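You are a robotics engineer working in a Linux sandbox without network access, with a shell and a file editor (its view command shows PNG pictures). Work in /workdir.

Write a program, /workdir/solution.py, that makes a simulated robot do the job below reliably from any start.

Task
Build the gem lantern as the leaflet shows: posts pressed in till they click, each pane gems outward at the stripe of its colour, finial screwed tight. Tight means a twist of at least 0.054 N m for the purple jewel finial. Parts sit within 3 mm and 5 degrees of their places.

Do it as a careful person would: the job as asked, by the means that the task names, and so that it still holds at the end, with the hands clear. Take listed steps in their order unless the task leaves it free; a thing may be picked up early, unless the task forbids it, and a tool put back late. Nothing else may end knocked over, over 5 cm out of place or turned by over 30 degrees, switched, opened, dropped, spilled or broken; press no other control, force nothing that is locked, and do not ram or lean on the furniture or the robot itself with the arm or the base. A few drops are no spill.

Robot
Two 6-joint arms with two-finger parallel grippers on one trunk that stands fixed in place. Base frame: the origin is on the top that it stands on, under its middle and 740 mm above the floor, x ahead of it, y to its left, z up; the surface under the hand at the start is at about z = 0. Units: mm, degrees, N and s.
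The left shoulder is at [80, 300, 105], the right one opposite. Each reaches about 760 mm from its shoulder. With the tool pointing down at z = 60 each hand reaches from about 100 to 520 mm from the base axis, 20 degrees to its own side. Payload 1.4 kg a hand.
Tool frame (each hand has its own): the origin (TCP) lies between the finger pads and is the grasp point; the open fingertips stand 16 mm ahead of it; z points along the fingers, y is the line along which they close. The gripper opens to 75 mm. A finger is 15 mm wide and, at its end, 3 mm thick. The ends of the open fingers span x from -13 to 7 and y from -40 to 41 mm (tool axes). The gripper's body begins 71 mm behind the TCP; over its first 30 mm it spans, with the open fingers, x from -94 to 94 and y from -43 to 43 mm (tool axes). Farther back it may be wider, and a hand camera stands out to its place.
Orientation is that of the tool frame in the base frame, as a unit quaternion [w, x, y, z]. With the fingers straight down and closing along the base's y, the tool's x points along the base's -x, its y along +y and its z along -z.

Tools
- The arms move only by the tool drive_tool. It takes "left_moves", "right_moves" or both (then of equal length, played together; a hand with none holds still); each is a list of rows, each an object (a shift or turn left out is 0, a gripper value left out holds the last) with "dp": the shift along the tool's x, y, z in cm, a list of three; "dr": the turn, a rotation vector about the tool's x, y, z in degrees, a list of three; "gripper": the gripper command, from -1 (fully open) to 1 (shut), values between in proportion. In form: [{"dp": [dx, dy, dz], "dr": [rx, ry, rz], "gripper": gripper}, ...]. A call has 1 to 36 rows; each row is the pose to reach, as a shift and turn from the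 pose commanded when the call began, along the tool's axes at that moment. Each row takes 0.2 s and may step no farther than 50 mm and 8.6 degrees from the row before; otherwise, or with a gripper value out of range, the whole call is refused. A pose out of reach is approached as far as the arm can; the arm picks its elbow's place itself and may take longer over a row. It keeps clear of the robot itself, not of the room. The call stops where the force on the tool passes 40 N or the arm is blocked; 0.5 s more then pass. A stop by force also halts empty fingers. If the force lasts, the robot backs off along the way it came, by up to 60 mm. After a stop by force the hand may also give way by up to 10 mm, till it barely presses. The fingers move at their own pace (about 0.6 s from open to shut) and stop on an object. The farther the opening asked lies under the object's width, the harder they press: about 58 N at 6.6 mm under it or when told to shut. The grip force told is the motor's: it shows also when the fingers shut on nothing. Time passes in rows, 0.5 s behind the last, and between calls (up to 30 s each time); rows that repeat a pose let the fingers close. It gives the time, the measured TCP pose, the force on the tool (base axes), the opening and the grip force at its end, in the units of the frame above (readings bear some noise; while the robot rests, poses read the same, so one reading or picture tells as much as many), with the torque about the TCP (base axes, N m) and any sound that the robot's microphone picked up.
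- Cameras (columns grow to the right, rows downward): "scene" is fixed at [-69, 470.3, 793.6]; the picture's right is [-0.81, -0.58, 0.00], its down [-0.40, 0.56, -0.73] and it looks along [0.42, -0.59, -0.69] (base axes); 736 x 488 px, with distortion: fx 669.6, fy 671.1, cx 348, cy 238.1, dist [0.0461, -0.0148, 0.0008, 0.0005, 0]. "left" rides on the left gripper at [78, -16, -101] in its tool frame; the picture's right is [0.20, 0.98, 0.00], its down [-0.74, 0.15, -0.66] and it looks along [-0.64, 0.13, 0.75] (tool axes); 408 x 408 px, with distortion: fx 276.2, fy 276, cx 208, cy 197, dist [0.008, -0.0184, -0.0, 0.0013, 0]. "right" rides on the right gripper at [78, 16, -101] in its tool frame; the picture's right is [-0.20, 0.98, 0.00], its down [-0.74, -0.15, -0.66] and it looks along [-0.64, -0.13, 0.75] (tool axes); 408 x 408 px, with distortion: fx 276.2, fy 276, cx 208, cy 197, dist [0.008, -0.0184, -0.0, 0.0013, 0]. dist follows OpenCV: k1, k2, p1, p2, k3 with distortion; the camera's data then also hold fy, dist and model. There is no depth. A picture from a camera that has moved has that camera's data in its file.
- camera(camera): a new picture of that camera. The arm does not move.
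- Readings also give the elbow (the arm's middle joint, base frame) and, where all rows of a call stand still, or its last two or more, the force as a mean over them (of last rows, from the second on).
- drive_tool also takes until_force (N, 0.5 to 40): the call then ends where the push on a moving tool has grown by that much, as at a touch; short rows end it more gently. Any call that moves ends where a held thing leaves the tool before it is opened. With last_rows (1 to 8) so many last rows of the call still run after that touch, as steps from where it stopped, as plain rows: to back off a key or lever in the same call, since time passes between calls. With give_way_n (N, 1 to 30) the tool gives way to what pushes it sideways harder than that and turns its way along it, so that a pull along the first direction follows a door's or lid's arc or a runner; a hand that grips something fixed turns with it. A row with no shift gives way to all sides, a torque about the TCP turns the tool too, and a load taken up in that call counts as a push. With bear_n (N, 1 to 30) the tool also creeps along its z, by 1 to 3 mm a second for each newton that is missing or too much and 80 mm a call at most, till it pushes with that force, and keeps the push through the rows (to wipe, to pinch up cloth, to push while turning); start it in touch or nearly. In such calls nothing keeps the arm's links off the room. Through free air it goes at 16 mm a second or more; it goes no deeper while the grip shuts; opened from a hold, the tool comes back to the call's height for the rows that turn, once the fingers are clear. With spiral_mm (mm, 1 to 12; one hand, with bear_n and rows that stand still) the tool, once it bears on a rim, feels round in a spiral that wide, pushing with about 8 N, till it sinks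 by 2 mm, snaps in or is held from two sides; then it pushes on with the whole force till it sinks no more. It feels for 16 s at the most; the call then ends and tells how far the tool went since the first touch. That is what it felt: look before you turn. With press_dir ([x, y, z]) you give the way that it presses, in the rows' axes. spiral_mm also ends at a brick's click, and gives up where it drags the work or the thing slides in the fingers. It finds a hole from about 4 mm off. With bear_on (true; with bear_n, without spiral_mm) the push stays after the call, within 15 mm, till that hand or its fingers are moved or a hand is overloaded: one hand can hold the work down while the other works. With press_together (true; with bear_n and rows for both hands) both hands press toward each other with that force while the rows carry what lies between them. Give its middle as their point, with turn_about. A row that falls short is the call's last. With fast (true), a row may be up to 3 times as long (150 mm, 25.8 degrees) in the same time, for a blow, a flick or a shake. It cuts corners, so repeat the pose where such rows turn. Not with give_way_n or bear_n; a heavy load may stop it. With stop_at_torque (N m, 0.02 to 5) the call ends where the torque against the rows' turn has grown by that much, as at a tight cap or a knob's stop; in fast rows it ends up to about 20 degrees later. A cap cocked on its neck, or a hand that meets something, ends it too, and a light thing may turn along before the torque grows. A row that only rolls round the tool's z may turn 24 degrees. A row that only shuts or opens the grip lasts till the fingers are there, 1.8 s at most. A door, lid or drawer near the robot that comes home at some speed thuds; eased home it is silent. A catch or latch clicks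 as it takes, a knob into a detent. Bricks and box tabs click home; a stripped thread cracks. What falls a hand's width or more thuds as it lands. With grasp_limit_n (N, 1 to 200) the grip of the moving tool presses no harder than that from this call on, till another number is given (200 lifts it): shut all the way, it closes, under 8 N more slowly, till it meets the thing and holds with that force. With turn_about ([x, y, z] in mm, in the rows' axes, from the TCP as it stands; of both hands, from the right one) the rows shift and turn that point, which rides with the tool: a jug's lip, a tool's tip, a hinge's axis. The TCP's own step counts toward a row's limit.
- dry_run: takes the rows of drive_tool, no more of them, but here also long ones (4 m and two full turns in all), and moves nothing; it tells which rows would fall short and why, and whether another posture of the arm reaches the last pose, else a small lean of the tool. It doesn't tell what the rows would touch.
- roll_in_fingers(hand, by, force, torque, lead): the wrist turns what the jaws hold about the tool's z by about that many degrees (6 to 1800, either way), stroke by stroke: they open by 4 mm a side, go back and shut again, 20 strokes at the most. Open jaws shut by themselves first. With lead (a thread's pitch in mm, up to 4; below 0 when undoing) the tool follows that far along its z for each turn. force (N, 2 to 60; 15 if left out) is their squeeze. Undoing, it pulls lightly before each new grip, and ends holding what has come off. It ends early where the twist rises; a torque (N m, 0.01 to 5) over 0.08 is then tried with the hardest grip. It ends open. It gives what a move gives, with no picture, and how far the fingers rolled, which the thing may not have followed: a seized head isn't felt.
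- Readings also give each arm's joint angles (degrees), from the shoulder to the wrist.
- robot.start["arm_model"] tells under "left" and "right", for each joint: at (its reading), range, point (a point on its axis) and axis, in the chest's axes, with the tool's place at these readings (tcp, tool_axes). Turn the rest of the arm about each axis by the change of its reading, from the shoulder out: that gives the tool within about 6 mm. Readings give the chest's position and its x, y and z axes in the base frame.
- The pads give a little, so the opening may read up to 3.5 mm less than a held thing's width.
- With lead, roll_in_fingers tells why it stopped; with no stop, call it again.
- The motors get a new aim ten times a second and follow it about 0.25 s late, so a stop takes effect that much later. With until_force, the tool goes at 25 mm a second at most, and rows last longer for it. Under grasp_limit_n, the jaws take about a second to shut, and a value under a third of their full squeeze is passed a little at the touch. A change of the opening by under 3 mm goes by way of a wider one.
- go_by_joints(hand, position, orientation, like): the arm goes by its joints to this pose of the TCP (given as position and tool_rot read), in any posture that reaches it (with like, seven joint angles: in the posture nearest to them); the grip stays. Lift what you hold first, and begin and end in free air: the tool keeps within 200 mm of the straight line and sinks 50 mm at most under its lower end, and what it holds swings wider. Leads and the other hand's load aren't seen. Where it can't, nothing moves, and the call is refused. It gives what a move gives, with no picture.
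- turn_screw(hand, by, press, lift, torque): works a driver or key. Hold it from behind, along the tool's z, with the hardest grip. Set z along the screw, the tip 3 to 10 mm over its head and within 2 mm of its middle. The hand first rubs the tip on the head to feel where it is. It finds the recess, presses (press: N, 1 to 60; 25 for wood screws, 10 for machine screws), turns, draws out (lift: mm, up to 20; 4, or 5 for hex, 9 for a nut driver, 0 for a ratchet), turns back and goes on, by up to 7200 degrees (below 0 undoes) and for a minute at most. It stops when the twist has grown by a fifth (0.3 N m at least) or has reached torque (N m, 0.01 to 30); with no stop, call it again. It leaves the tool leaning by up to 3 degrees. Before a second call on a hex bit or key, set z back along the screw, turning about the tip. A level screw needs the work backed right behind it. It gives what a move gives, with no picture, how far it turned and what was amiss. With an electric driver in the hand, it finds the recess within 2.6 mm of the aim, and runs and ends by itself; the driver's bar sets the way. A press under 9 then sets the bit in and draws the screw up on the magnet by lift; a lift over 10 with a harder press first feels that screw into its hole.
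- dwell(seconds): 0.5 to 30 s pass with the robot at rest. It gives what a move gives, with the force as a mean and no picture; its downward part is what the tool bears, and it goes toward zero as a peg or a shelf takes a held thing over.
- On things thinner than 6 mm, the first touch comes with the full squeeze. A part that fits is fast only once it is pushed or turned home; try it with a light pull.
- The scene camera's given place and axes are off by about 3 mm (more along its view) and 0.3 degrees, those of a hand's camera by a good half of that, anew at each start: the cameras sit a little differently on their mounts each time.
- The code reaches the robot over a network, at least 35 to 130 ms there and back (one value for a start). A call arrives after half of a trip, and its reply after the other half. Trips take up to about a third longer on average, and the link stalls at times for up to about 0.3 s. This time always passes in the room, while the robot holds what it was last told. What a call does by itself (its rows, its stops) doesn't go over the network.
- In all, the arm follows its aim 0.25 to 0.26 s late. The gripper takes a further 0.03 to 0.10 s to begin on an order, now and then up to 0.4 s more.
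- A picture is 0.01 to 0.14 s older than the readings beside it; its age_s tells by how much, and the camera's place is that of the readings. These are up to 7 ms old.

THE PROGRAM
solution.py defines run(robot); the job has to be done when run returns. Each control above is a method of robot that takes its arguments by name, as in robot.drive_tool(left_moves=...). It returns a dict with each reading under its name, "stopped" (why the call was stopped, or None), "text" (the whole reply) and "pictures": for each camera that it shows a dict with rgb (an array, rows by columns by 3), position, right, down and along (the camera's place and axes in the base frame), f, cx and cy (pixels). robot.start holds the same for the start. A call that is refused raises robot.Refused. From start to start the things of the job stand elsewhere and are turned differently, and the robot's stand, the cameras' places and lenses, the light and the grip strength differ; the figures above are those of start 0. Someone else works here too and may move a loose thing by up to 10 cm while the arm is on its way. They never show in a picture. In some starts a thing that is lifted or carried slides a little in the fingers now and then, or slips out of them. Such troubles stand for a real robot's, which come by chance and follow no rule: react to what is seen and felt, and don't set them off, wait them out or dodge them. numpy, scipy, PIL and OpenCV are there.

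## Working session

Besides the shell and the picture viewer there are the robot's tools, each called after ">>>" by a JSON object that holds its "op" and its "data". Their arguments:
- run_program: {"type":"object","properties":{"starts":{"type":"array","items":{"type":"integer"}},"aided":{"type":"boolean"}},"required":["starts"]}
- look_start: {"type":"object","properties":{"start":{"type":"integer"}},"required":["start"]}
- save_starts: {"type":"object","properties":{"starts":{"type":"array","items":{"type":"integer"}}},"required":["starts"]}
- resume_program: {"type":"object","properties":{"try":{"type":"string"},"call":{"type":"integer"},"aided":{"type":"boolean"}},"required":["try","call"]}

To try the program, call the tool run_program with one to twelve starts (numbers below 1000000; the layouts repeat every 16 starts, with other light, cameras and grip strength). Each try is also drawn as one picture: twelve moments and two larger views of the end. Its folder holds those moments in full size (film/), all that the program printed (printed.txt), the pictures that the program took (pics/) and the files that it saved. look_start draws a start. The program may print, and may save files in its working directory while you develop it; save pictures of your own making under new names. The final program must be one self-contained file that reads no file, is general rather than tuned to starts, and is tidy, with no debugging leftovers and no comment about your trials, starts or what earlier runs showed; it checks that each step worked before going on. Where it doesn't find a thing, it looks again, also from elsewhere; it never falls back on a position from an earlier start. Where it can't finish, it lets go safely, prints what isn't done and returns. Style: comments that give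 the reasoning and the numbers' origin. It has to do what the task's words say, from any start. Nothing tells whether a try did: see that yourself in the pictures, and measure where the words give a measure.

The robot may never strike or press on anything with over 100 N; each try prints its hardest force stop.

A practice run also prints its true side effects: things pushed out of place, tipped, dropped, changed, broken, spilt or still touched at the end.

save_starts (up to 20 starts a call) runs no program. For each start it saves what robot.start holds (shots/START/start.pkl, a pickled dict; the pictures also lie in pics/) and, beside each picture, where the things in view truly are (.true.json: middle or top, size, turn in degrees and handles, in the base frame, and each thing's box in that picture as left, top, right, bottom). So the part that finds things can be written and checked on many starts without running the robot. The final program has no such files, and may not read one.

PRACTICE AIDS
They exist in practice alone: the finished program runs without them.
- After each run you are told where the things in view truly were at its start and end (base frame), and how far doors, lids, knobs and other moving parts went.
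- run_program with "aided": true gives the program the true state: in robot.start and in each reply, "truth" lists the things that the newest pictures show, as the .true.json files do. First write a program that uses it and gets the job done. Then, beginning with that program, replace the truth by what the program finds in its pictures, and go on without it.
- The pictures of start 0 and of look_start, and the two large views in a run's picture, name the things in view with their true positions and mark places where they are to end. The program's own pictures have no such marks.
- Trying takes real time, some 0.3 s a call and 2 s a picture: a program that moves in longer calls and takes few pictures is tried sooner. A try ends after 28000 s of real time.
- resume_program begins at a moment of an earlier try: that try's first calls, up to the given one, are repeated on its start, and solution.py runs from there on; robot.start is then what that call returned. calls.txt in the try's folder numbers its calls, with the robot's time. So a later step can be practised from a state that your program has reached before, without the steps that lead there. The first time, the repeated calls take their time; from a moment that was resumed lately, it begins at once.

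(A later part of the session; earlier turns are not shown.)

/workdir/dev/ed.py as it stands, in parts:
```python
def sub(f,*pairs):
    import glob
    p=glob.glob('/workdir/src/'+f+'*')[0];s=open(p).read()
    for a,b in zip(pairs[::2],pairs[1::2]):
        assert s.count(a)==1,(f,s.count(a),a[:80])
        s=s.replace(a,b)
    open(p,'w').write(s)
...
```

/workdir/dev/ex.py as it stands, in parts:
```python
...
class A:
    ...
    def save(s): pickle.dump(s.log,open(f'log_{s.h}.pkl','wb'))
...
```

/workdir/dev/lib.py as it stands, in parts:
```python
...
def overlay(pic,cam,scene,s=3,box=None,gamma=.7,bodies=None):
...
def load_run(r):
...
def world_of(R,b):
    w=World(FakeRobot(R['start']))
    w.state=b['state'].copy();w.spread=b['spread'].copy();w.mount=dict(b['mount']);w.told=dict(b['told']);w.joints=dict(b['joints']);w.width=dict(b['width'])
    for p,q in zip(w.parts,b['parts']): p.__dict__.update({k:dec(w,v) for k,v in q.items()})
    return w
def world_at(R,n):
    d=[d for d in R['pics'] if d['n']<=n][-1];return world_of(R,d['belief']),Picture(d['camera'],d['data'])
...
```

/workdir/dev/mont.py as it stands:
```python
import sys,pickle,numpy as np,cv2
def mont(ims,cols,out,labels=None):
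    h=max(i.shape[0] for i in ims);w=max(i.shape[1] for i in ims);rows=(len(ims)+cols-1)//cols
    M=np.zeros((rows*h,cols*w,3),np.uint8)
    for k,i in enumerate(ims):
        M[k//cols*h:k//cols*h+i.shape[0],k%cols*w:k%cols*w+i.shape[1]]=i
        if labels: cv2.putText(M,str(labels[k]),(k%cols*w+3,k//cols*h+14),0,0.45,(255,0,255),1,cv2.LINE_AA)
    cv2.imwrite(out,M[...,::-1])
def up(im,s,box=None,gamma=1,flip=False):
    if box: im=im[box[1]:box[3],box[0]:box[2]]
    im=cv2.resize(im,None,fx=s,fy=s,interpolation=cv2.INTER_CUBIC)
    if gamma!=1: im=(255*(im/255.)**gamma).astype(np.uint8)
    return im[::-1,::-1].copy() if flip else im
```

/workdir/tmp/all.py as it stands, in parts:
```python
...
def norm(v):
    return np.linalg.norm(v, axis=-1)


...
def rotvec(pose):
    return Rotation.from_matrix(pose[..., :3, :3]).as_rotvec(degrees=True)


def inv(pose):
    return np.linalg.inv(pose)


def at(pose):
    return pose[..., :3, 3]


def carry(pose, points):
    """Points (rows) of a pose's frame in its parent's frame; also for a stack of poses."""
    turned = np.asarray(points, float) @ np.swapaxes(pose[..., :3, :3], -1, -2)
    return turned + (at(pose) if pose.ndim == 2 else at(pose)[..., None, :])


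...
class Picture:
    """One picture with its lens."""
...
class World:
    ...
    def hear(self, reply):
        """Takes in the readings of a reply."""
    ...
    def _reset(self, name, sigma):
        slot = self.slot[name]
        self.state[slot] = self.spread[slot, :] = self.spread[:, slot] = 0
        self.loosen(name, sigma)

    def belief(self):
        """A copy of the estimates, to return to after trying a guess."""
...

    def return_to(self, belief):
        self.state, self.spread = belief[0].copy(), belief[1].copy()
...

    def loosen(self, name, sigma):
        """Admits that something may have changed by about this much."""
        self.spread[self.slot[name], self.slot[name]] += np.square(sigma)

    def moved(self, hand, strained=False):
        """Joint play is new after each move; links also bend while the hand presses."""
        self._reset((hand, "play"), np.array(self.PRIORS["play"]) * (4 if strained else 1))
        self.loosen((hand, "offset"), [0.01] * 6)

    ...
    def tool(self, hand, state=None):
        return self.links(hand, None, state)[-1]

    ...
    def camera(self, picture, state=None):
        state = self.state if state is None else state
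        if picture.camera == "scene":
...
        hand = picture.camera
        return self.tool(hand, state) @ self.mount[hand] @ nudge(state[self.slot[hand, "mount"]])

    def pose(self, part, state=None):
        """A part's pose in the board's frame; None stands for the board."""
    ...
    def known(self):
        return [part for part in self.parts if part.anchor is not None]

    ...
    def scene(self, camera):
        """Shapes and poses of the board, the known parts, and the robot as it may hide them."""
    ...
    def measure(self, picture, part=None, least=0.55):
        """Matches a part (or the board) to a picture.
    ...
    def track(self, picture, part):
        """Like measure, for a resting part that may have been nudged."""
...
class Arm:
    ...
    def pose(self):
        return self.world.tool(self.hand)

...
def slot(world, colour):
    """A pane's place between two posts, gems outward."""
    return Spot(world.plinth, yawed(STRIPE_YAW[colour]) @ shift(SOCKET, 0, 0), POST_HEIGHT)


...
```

```bash
cd /workdir/dev; python show.py 042_start207 263 266; sed -n 1,302p ../src/40_world.py
```

```text
# ---------------------------------------------------------------- what is where

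class Part:
    """A loose piece. Its pose is kept relative to the board, a hand, or the part it stands on."""

    def __init__(self, name, kind, shape):
        self.name, self.kind, self.shape = name, kind, shape
        self.anchor = None
        self.hand = None
        self.base = None
        self.built = False
        self.fast = False  # its catch or thread has taken, so it must not be lifted again
        self.hint = None  # while it is lost: the spot at which to look first
        self.failed = []  # moves that got stuck


View = collections.namedtuple("View", "picture camera scene")


class World:
    """A Kalman filter over the errors of arms and cameras and over the places of the parts.

    The readings are some degrees off, mostly by constant joint offsets. Every picture that shows
    the board refines these errors; parts are then measured in the same picture.
    """

    # Standard deviations: mm and degrees for poses, degrees for joints.
    PRIORS = {"foot": [25, 25, 8, 0.8, 0.8, 0.5], "offset": [0.5, 1, 1.5, 4, 2, 3],
              "sag": [0, 0.3, 0.5, 0.5, 0.6, 0], "play": [0.1, 0.04, 0.04, 0.08, 0.08, 0.08],
              "mount": [1.5, 1.5, 2.5, 0.25, 0.25, 0.25]}
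    SCENE_PRIOR = [6, 6, 8, 0.5, 0.5, 0.5]

    def __init__(self, robot):
        self.robot = robot
        self.plinth = Part("plinth", "plinth", PLINTH)
        self.candle = Part("candle", "candle", CANDLE)
        self.posts = [Part(f"post {k + 1}", "post", POST) for k in range(4)]
        self.panes = {c: Part(c + " pane", "pane", pane_shape(c)) for c in STRIPE_YAW}
        self.roof = Part("roof", "roof", ROOF)
        self.finial = Part("finial", "finial", FINIAL)
        self.leaflet = Part("leaflet", "leaflet", LEAFLET)
        self.stand = Part("stand", "stand", STAND)  # its frame is the robot's base frame
        self.kit = [self.plinth, self.candle, *self.posts, *self.panes.values(), self.roof, self.finial]
        self.parts = [*self.kit, self.leaflet, self.stand]
        names = ["scene", *itertools.product(HANDS, self.PRIORS), *self.parts]
        self.slot = {name: np.arange(6 * k, 6 * k + 6) for k, name in enumerate(names)}
        self.state = np.zeros(6 * len(names))
        self.spread = np.zeros((len(self.state),) * 2)
        self.told, self.joints, self.width, self.mount = {}, {}, {}, {}
        self.reply = None
        self.plinth_gone = False
        self.plinth_hidden = False  # from the scene camera, wherever the arms are
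        self.fitness = 0.0  # of the last match: about 1 for a good one, 0 by chance
        self.hear(robot.start)
        # Until the board is seen, the robot is taken to be as near to the side wall as it can stand.
        self.put(self.stand, shift(-300, WALL_Y + 420, 0), np.zeros(6))
        self._reset("scene", self.SCENE_PRIOR)
        for hand in HANDS:
            self.mount[hand] = inv(self.told[hand]) @ Picture(hand, robot.start["pictures"][hand]).told
            for name, sigma in self.PRIORS.items():
                self._reset((hand, name), sigma)
            # However far the hand is turned from its reading, its tip is only millimetres off.
            rates = self._rates(lambda state, hand=hand: self.tool(hand, state),
                                self._arm_slots(hand), at(self.told[hand]))[:3]
            gain = self.spread @ rates.T
            self.spread -= gain @ np.linalg.solve(rates @ gain + 9.0**2 * np.eye(3), gain.T)

    def hear(self, reply):
        """Takes in the readings of a reply."""
        self.reply = reply
        for hand in HANDS:
            w, x, y, z = reply[hand + "_tool_rot"]
            self.told[hand] = shift(reply[hand + "_position"])
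            self.told[hand][:3, :3] = Rotation.from_quat([x, y, z, w]).as_matrix()
            # Joint readings are rounded to 0.1 degrees (0.7 mm at the hand); poses are finer.
            rounded, fine = np.delete(reply[hand + "_joint angles"], 2), inverse(hand, self.told[hand])
            self.joints[hand] = fine if np.abs(fine - rounded).max() < 2 else rounded
            self.width[hand] = reply[hand + "_width"]

    def _reset(self, name, sigma):
        slot = self.slot[name]
        self.state[slot] = self.spread[slot, :] = self.spread[:, slot] = 0
        self.loosen(name, sigma)

    def belief(self):
        """A copy of the estimates, to return to after trying a guess."""
        return self.state.copy(), self.spread.copy(), self.stand.anchor, self.plinth.anchor

    def return_to(self, belief):
        self.state, self.spread = belief[0].copy(), belief[1].copy()
        self.stand.anchor, self.plinth.anchor = belief[2:]

    def loosen(self, name, sigma):
        """Admits that something may have changed by about this much."""
        self.spread[self.slot[name], self.slot[name]] += np.square(sigma)

    def moved(self, hand, strained=False):
        """Joint play is new after each move; links also bend while the hand presses."""
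        self._reset((hand, "play"), np.array(self.PRIORS["play"]) * (4 if strained else 1))
        self.loosen((hand, "offset"), [0.01] * 6)

    def _arm_slots(self, hand):
        return np.hstack([self.slot[hand, name] for name in self.PRIORS])

    def _joint_error(self, hand, joints, state):
        offset, sag, play = (state[self.slot[hand, name]] for name in ("offset", "sag", "play"))
        lean = np.zeros(np.shape(joints))
        lean[..., 1:4] = np.cumsum(joints[..., 1:4], -1)
        lean[..., 4] = joints[..., 4] - 90
        return offset + play + sag * np.sin(np.radians(lean))

    def _foot(self, hand, state):
        own = nudge(state[self.slot[hand, "foot"]])
        return self.pose(self.stand, state) @ pivot(ARM_FOOT * [1, SIDE[hand], 0], own)

    def links(self, hand, joints=None, state=None):
        """True link frames at these joint readings."""
        state = self.state if state is None else state
        joints = self.joints[hand] if joints is None else np.asarray(joints, float)
        foot = self._foot(hand, state)
        return [foot @ frame
                for frame in link_frames(hand, joints + self._joint_error(hand, joints, state))]

    def tool(self, hand, state=None):
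        return self.links(hand, None, state)[-1]

    def joints_for(self, hand, tool):
        """The joint readings at which the tool truly stands at a pose (or a stack of them)."""
        true = inverse(hand, inv(self._foot(hand, self.state)) @ tool)
        first = true - self._joint_error(hand, true, self.state)
        return true - self._joint_error(hand, first, self.state)

    def camera(self, picture, state=None):
        state = self.state if state is None else state
        if picture.camera == "scene":
            return self.pose(self.stand, state) @ picture.told @ nudge(state[self.slot["scene"]])
        hand = picture.camera
        return self.tool(hand, state) @ self.mount[hand] @ nudge(state[self.slot[hand, "mount"]])

    def pose(self, part, state=None):
        """A part's pose in the board's frame; None stands for the board."""
        if part is None:
            return np.eye(4)
        state = self.state if state is None else state
        own = nudge(state[self.slot[part]])
        if part.hand:
            return self.tool(part.hand, state) @ own @ part.anchor
        return self.pose(part.base, state) @ pivot(at(part.anchor), own) @ part.anchor

    def place(self, spot):
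        """The pose of a part that rests at a spot."""
        return self.pose(spot.base) @ spot.pose

    def grasp(self, part):
        """The tool's pose in the frame of the part that it holds."""
        return inv(self.pose(part)) @ self.tool(part.hand)

    def put(self, part, pose, sigma, base=None):
        """Believes a part to rest at a pose; sigma is along and about the axes of its base."""
        part.anchor, part.hand, part.base = inv(self.pose(base)) @ pose, None, base
        self._reset(part, sigma)

    def attach(self, part, hand, grasp, sigma):
        """Believes a part to be held; sigma is along and about the tool's axes."""
        part.anchor, part.hand, part.base = inv(grasp), hand, None
        self._reset(part, sigma)

    def forget(self, part):
        """Gives up the belief about a part and about whatever stands on it."""
        part.anchor = part.hand = part.base = None
        for other in self.parts:
            if other.base is part:
                self.forget(other)

    def known(self):
        return [part for part in self.parts if part.anchor is not None]

    def _rates(self, pose_at, slots, centre):
        """How a pose moves (mm at the centre, degrees) for each unit of the state."""
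        rates = np.zeros((6, len(self.state)))
        back = inv(pose_at(self.state))
        for index in slots:
            if self.spread[index, index] > 0:
                state = self.state.copy()
                state[index] += 0.01
                change = pose_at(state) @ back
                rates[:3, index] = (carry(change, centre) - centre) / 0.01
                rates[3:, index] = np.degrees(change[[2, 0, 1], [1, 2, 0]]) / 0.01
        return rates

    def scene(self, camera):
        """Shapes and poses of the board, the known parts, and the robot as it may hide them."""
        scene = [(BOARD, np.eye(4))] + [(part.shape, self.pose(part)) for part in self.known()]
        for hand in HANDS:
            frames = self.links(hand)
            scene += [(FINGER_MASK[side], frames[-1] @ shift(0, side * self.width[hand] / 2, 0))
                      for side in (-1, 1)] + [(PALM_MASK, frames[-1])]
            scene += list(zip(LINK_MASKS[:2] if hand == camera else LINK_MASKS, frames))
            if hand != camera:
                scene.append((WRIST_MASK, frames[-1]))
        return scene

    def measure(self, picture, part=None, least=0.55):
        """Matches a part (or the board) to a picture.

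        Returns the share of its expected edges that were found, or None if too few are in view.
        The estimate changes only where that share is at least `least`.
        """
        body = 0 if part is None else 1 + self.known().index(part)
        slots = [self.slot[self.stand],
                 self.slot["scene"] if picture.camera == "scene" else self._arm_slots(picture.camera)]
        link = part
        while link:
            slots += [self.slot[link]] + ([self._arm_slots(link.hand)] if link.hand else [])
            link = link.base
        prior = self.state.copy()
        for step in range(4):
            camera = self.camera(picture)
            edges = Edges(picture, camera, self.scene(picture.camera), body)
            if edges.count < 12:
                self.state, self.fitness = prior, 0.0
                return None

            def seen(state, camera=camera):
                return camera @ inv(self.camera(picture, state)) @ self.pose(part, state)

            rates = self._rates(seen, np.unique(np.hstack(slots)), edges.centre)
            spread = rates @ self.spread @ rates.T
            mean = rates @ (prior - self.state)
            move = edges.best_move(mean, spread, wide=step == 0)
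            information, pull = edges.evidence(move, 0.6)
            gain = self.spread @ rates.T @ np.linalg.inv(np.eye(6) + information @ spread)
            self.state = prior + gain @ (pull - information @ mean)
            if np.abs(edges.rate @ move).max() < 1.0:
                break
        share = edges.share(move)
        self.fitness = edges.merit(move, mean, spread) / edges.vote.sum()
        if share >= least:
            self.spread = self.spread - gain @ information @ rates @ self.spread
            self.spread = (self.spread + self.spread.T) / 2
        else:
            self.state = prior
        return share

    def track(self, picture, part):
        """Like measure, for a resting part that may have been nudged."""
        before = self.belief()
        share = self.measure(picture, part)
        if share is None or share > 0.92:
            return share
        unmoved, place = self.belief(), carry(self.pose(part), part.shape.middle)
        self.return_to(before)
        self.loosen(part, [10, 10, 0, 0, 0, 5] if part is self.plinth else [6, 6, 1.5, 2, 2, 8])
        moved = self.measure(picture, part) or 0
        # A match farther off may be a neighbour that looks the same.
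        if moved >= max(share + 0.1, 0.65) and norm(carry(self.pose(part), part.shape.middle) - place) < 22:
            return moved
        self.return_to(unmoved)
        return share

    def track_load(self, picture, part):
        """Like measure, for a held part that may have slid in the fingers.

        Its long edges fit anywhere along a slide, so each length is tried by itself. One picture
        hardly tells a slide from a sideways shift; downward and outward is by far the likelier.
        """
        way = unit((UP - self.tool(part.hand)[2, :3]) * [1, 0, 1])
        guesses = [(0, [0.2, 0.1, 0.2, 0.1, 0.3, 0.1], 0), (0, [4, 0.2, 6, 0.4, 5, 0.5], 0.25)]
        guesses += [(slide, [slide / 8, 0.1, 1.2, 0.1, 1.5, 0.1], 0.04 if slide > 0 else 0.12)
                    for slide in (-3, 3, 6, 9, 12)]
        before, outcomes = self.belief(), []
        for slide, sigma, handicap in guesses:
            self.return_to(before)
            self.state[self.slot[part][:3]] += slide * way
            self.loosen(part, sigma)
            self.measure(picture, part)
            outcomes.append((self.fitness - handicap, self.belief()))
        self.return_to(max(outcomes, key=lambda outcome: outcome[0])[1])

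    def snap(self, camera):
        """A new picture."""
        picture = Picture(camera, self.robot.camera(camera=camera)["pictures"][camera])
        if camera == "scene":
            self.loosen("scene", [0.2, 0.2, 0.2, 0.01, 0.01, 0.01])
        return picture

    def look(self, camera):
        """A new picture, with the camera's place corrected by the plinth and the board in it."""
        picture = self.snap(camera)
        share = None if camera == "scene" and self.plinth_hidden else self.track(picture, self.plinth)
        if share is not None:
            self.plinth_gone = share < 0.45
        self.measure(picture)
        if self.roof.built:
            self.track(picture, self.roof)
        return picture

    def view(self, picture):
        """A picture with its camera's pose and what it should show, to be used later on."""
        return View(picture, self.camera(picture), self.scene(picture.camera))
```

View /workdir/tmp/a.png

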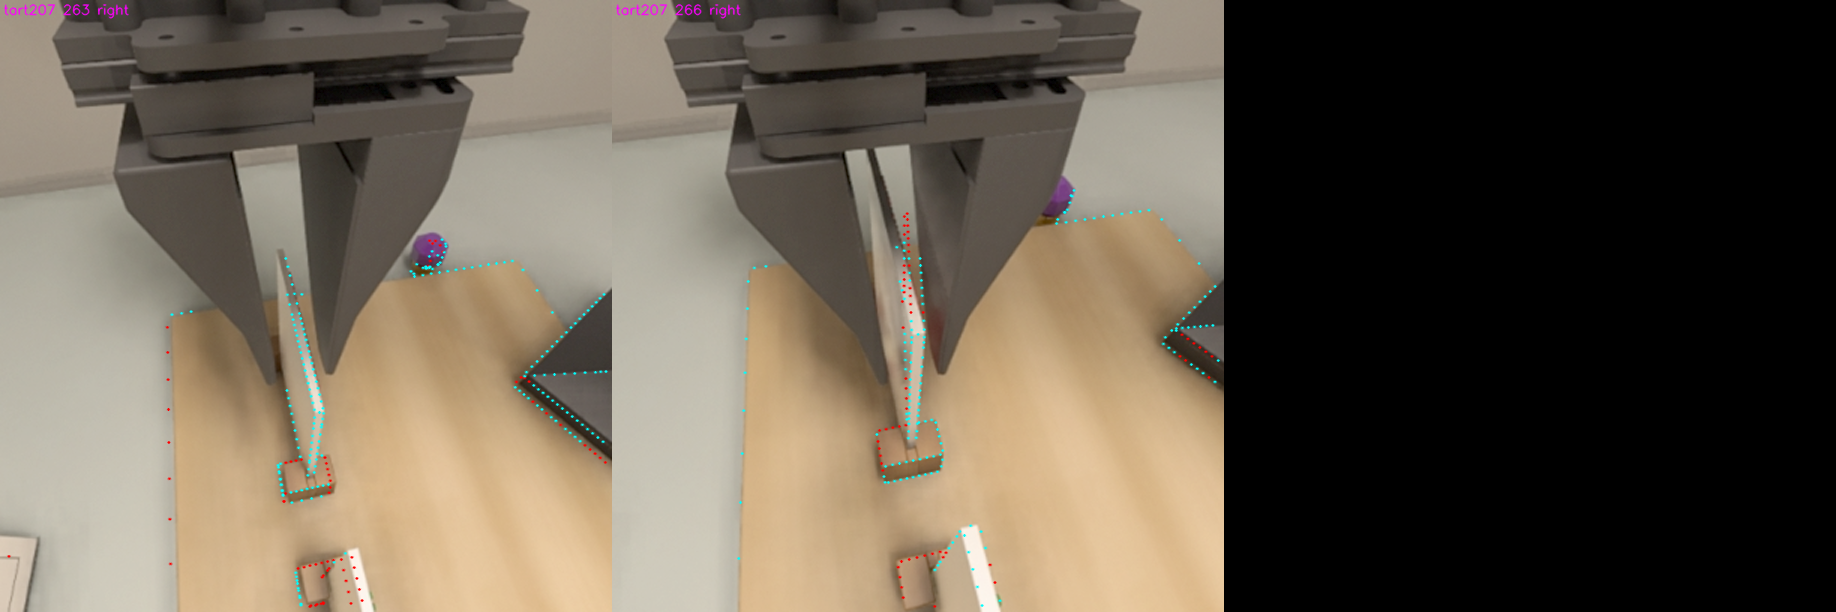

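```bash
cd /workdir/dev; cat show.py; cat > t71.py <<'E'
from lib import *
from PIL import Image
R=load_run('042_start207')
log={n:r for n,name,kw,r in R['log']}
ims=[]
for prev,n in ((261,263),(263,266)):
  for k in (1,3,6):
    w,_=world_at(R,prev)
    d=[d for d in R['pics'] if d['n']==n][0];pic=Picture(d['camera'],d['data'])
    w.hear(log[n-1]);w.moved('right');w._reset(('right','play'),np.array(w.PRIORS['play'])*k)
    c0=w.camera(pic)
    s=w.measure(pic);f=w.fitness
    s2=w.measure(pic,w.panes['red']);f2=w.fitness
    print(n,k,'board %.2f %.2f pane %.2f %.2f'%(s,f,s2,f2),at(w.camera(pic))-at(c0),w.state[w.slot['right','play']],w.joints['right'])
    ims.append(overlay(pic,w.camera(pic),w.scene('right'),s=1.5 if 0 else 2))
Image.fromarray(np.vstack([np.hstack(ims[:3]),np.hstack(ims[3:])])).resize((1836,1224)).save('/workdir/tmp/a.png')
E
python t71.py
```

```text
"""show.py RUN n1 n2 ... [s=scale] [c=cols] [p=part (crop)] [r=radius px] [raw]"""
from lib import *
def part_shape(n):
    return pane_shape(n.split()[0]) if 'pane' in n else globals()[n.split()[0].upper()]
def scene_of(d):
    sc=[(BOARD,np.eye(4))]+[(part_shape(n),P) for n,P in d['parts'].items()]
    if d['camera']!='scene': sc+=own_mask(d['camera'],d['cam'],d['belief']['width'][d['camera']])
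    return sc
if __name__=='__main__':
    o=dict(a.split('=') for a in sys.argv[2:] if '=' in a);ims=[];lab=[]
    for r in sys.argv[1].split(','):
        R=load_run(r);ns=[int(a) for a in sys.argv[2:] if a.lstrip('-').isdigit()]
        for a in sys.argv[2:]:
            if ':' in a: ns+=list(range(int(a.split(':')[0]),int(a.split(':')[1])+1))
        ns=[R['pics'][n]['n'] if n<0 else n for n in ns]
        for d in R['pics']:
            if ns and d['n'] not in ns: continue
            p=Picture(d['camera'],d['data']);s=float(o.get('s',1.5));box=None
            if 'p' in o:
                n=[n for n in d['parts'] if o['p'] in n]
                if not n: continue
                pt=part_shape(n[0]).middle if 'z' not in o else np.array([0,0,float(o['z'])])
                c=p.pixel(carry(inv(d['cam'])@d['parts'][n[0]],pt));rr=float(o.get('r',80));c=np.clip(c,rr,p.size-rr);box=[c[0]-rr,c[1]-rr,c[0]+rr,c[1]+rr]
            elif d['camera']=='scene': s*=408/488
            ims.append(overlay(p,d['cam'],[] if 'raw' in sys.argv else scene_of(d),s,box,float(o.get('g',.7))));lab.append(f"{r[-7:]} {d['n']} {d['camera']}")
    mont(ims,int(o.get('c',3)),'/workdir/tmp/a.png',lab)
263 1 board 0.58 0.30 pane 1.00 1.16 [-1.21 -0.24 -0.36] [-0.02  0.01  0.03  0.09  0.05 -0.09] [-35.06  33.55  59.58  85.4   89.4   51.55]
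263 3 board 0.56 0.35 pane 1.00 1.15 [-1.33 -0.33 -0.61] [-0.07  0.04  0.09  0.11  0.06 -0.29] [-35.06  33.55  59.58  85.4   89.4   51.55]
263 6 board 0.57 0.25 pane 0.99 1.10 [-3.48 -0.79  2.92] [-0.35 -0.28  0.04  0.25 -0.56 -0.85] [-35.06  33.55  59.58  85.4   89.4   51.55]
266 1 board 0.64 0.43 pane 0.42 -0.39 [1.   0.59 0.04] [ 0.07 -0.01 -0.02 -0.03  0.    0.11] [-35.61  31.9   73.75  73.04  89.72  51.15]
266 3 board 0.62 0.48 pane 0.47 -0.10 [ 1.67  0.82 -0.59] [ 0.19  0.03 -0.04 -0.07  0.2   0.43] [-35.61  31.9   73.75  73.04  89.72  51.15]
266 6 board 0.62 0.51 pane 0.46 -0.01 [ 1.95  1.04 -0.82] [ 0.27  0.04 -0.04 -0.09  0.31  0.58] [-35.61  31.9   73.75  73.04  89.72  51.15]
```

View /workdir/tmp/a.png

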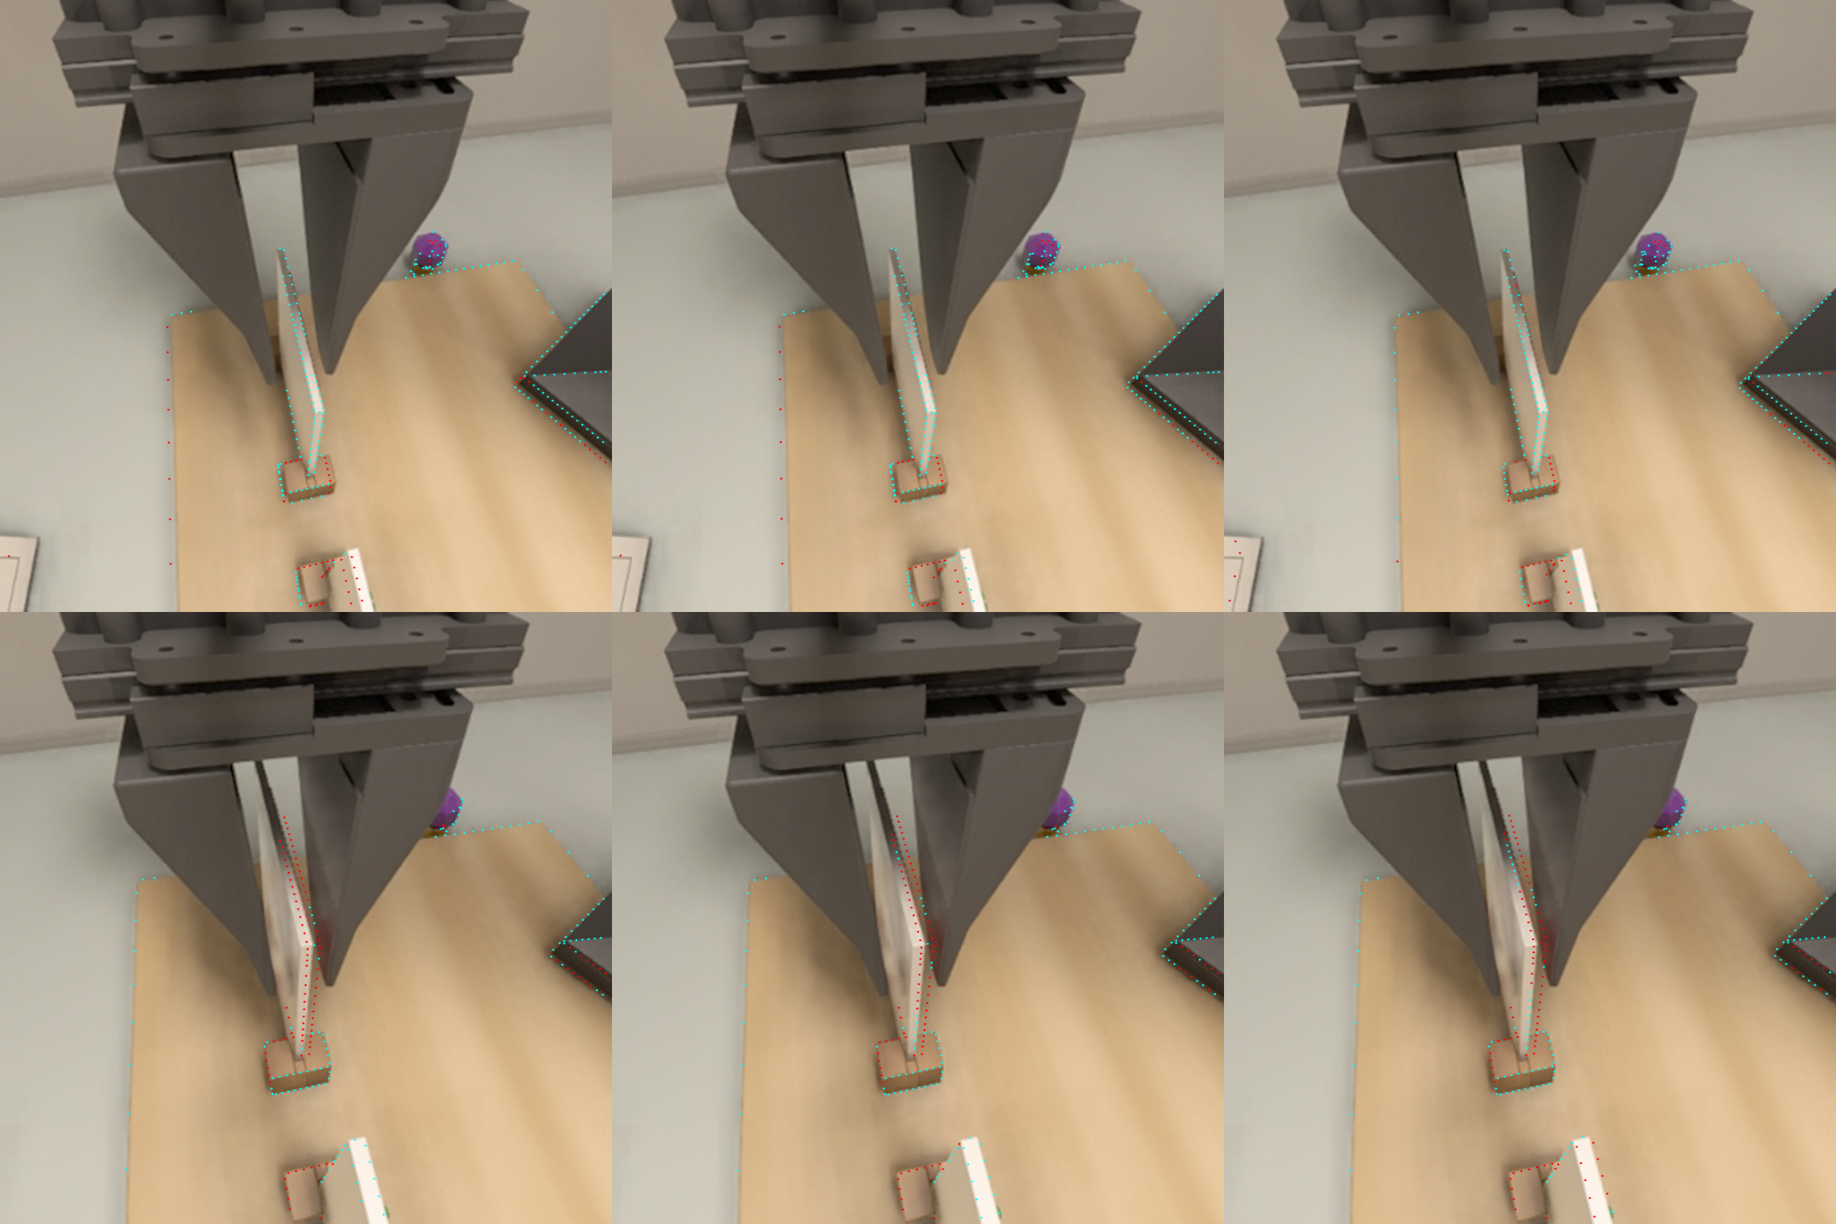

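```bash
cd /workdir/dev; cat ed.py; python - <<'E'
from ed import sub
sub('40','''        """Like measure, for a resting part that may have been nudged."""
        before = self.belief()
        share = self.measure(picture, part)
        if share is None or share > 0.92:
            return share
        unmoved, place = self.belief(), carry(self.pose(part), part.shape.middle)
        self.return_to(before)
        self.loosen(part, [10, 10, 0, 0, 0, 5] if part is self.plinth else [6, 6, 1.5, 2, 2, 8])
        moved = self.measure(picture, part) or 0
        # A match farther off may be a neighbour that looks the same.
        if moved >= max(share + 0.1, 0.65) and norm(carry(self.pose(part), part.shape.middle) - place) < 22:
            return moved
        self.return_to(unmoved)
        return share
''','''        """Like measure, for a resting part that may have been nudged, slightly or else by more."""
        before = self.belief()
        share = self.measure(picture, part)
        best, place = self.belief(), carry(self.pose(part), part.shape.middle)
        pushed = np.array([10, 10, 0, 0, 0, 5] if part is self.plinth else [6, 6, 1.5, 2, 2, 8])
        for sigma in (np.minimum(pushed, 1.2), pushed):
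            if share is None or share > 0.9:
                break
            self.return_to(before)
            self.loosen(part, sigma)
            moved = self.measure(picture, part) or 0
            # A match farther off may be a neighbour that looks the same.
            near = norm(carry(self.pose(part), part.shape.middle) - place) < 22
            if near and moved >= max(share + 0.1, 0.65):
                share, best = moved, self.belief()
        self.return_to(best)
        return share
''')
E
cat > t72.py <<'E'
"""replays looks and sights with the current track"""
from lib import *
import time
for run in sorted(glob.glob('/workdir/runs/'+sys.argv[1])):
  R=load_run(run.split('/')[-1]);log={n:r for n,name,kw,r in R['log'] if name!='camera'};P=R['pics'];print(run[-12:])
  for a,d in zip(P,P[1:]):
    if not(d['who'].startswith('pick>sight') and a['who'].startswith('pick>sight')): continue
    w=world_of(R,a['belief']);pic=Picture(d['camera'],d['data']);h=d['camera']
    w.hear(log[max(n for n in log if n<d['n'])]);w.moved(h)
    part=min([p for p in w.known() if p in w.kit],key=lambda p:norm(carry(w.pose(p),p.shape.middle)-at(w.tool(h))))
    w.track(pic,w.plinth);b=w.measure(pic);p0=w.pose(part);B=w.belief();s0=w.measure(pic,part);w.return_to(B);s=w.track(pic,part)
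    if s is not None and s0<.8: print(' ',d['n'],part.name,'board',b and round(b,2),'%.2f %.2f'%(s0,s),at(w.pose(part))-at(p0),rotvec(w.pose(part)@inv(p0)))
E
python t72.py '042*'
```

```text
def sub(f,*pairs):
    import glob
    p=glob.glob('/workdir/src/'+f+'*')[0];s=open(p).read()
    for a,b in zip(pairs[::2],pairs[1::2]):
        assert s.count(a)==1,(f,s.count(a),a[:80])
        s=s.replace(a,b)
    open(p,'w').write(s)
def between(f,a,b,new):
    import glob
    p=glob.glob('/workdir/src/'+f+'*')[0];s=open(p).read();i=s.index(a);j=s.index(b,i) if b else len(s)
    open(p,'w').write(s[:i]+new+s[j:])
042_start140
  167 post 3 board 0.97 0.80 0.80 [-0.03  0.01  0.02] [-0.02 -0.01 -0.11]
  216 yellow pane board 0.77 0.77 0.77 [0.13 0.14 0.02] [ 0.   -0.11  0.13]
  243 blue pane board 0.84 0.79 0.79 [0.26 0.25 0.02] [ 0.   -0.17  0.2 ]
  268 red pane board 0.74 0.69 0.69 [0.12 0.07 0.04] [-0.03 -0.06  0.05]
042_start207
  52 candle board 0.78 0.73 0.73 [-0.09  0.14 -0.29] [-0.01  0.07 -0.17]
  184 yellow pane board 0.8 0.70 0.70 [-0.1   0.23  0.01] [ 0.    0.   -0.11]
  266 red pane board 0.64 0.42 0.96 [ 2.1  -0.16 -0.01] [-0.01 -0.39 -0.49]
042_start209
  52 candle board None 0.76 0.76 [0.02 0.16 0.22] [ 0.03 -0.01 -0.16]
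  173 yellow pane board 0.85 0.73 0.73 [-0.02  0.24  0.03] [-0.01  0.08 -0.08]
042_start223
  52 candle board 0.73 0.70 0.70 [-0.15  0.02 -0.06] [-0.01  0.08 -0.35]
  186 yellow pane board 0.84 0.75 0.75 [-0.13  0.13  0.01] [-0.    0.04 -0.14]
  212 blue pane board 0.88 0.73 0.73 [-0.17  0.07  0.  ] [0.02 0.08 0.13]
  242 blue pane board 0.84 0.78 0.78 [-0.11  0.2  -0.11] [ 0.04  0.04 -0.02]
042_start237
  82 candle board 0.94 0.76 0.76 [-0.12  0.37  0.62] [0.16 0.02 0.4 ]
  107 post 1 board 0.79 0.78 0.78 [-0.04  0.07  0.02] [ 0.04 -0.01 -0.01]
  186 post 4 board 0.96 0.78 0.78 [ 0.02 -0.03  0.  ] [-0.04 -0.04 -0.24]
  207 yellow pane board 0.67 0.64 0.64 [ 0.08 -0.17  0.05] [ 0.02 -0.    0.17]
  262 blue pane board 0.84 0.78 0.78 [0.09 0.27 0.01] [ 0.   -0.05  0.19]
  291 red pane board 0.57 0.74 0.74 [0.06 0.16 0.04] [-0.02  0.01 -0.02]
042_start282
  56 candle board 0.91 0.66 0.66 [-0.11  0.08 -0.05] [-0.03  0.15 -0.51]
  171 yellow pane board 0.9 0.65 0.65 [-0.06  0.19  0.03] [-0.02  0.07 -0.12]
  198 blue pane board 0.86 0.71 0.71 [-0.08 -0.09  0.  ] [ 0.01 -0.07 -0.01]
  306 roof board 0.94 0.75 0.75 [0.11 0.02 0.02] [ 0.   -0.18  0.02]
  351 finial board 0.89 0.71 0.71 [ 0.07 -0.13  0.01] [-0.17 -0.16  0.17]
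042_start364
  201 yellow pane board 0.85 0.79 0.79 [ 0.21  0.1  -0.01] [ 0.02 -0.04  0.19]
  228 blue pane board 0.78 0.79 0.79 [0.27 0.36 0.01] [ 0.   -0.12  0.25]
  256 red pane board 0.68 0.74 0.74 [-0.23  0.06  0.04] [-0.02  0.15  0.1 ]
042_start373
  103 candle board 1.0 0.67 0.67 [-0.17  0.01 -0.08] [-0.09  0.09 -0.21]
  236 yellow pane board 0.8 0.79 0.79 [0.28 0.13 0.01] [-0.01 -0.11  0.18]
  262 blue pane board 0.77 0.76 0.76 [0.16 0.25 0.01] [ 0.01 -0.12  0.24]
```

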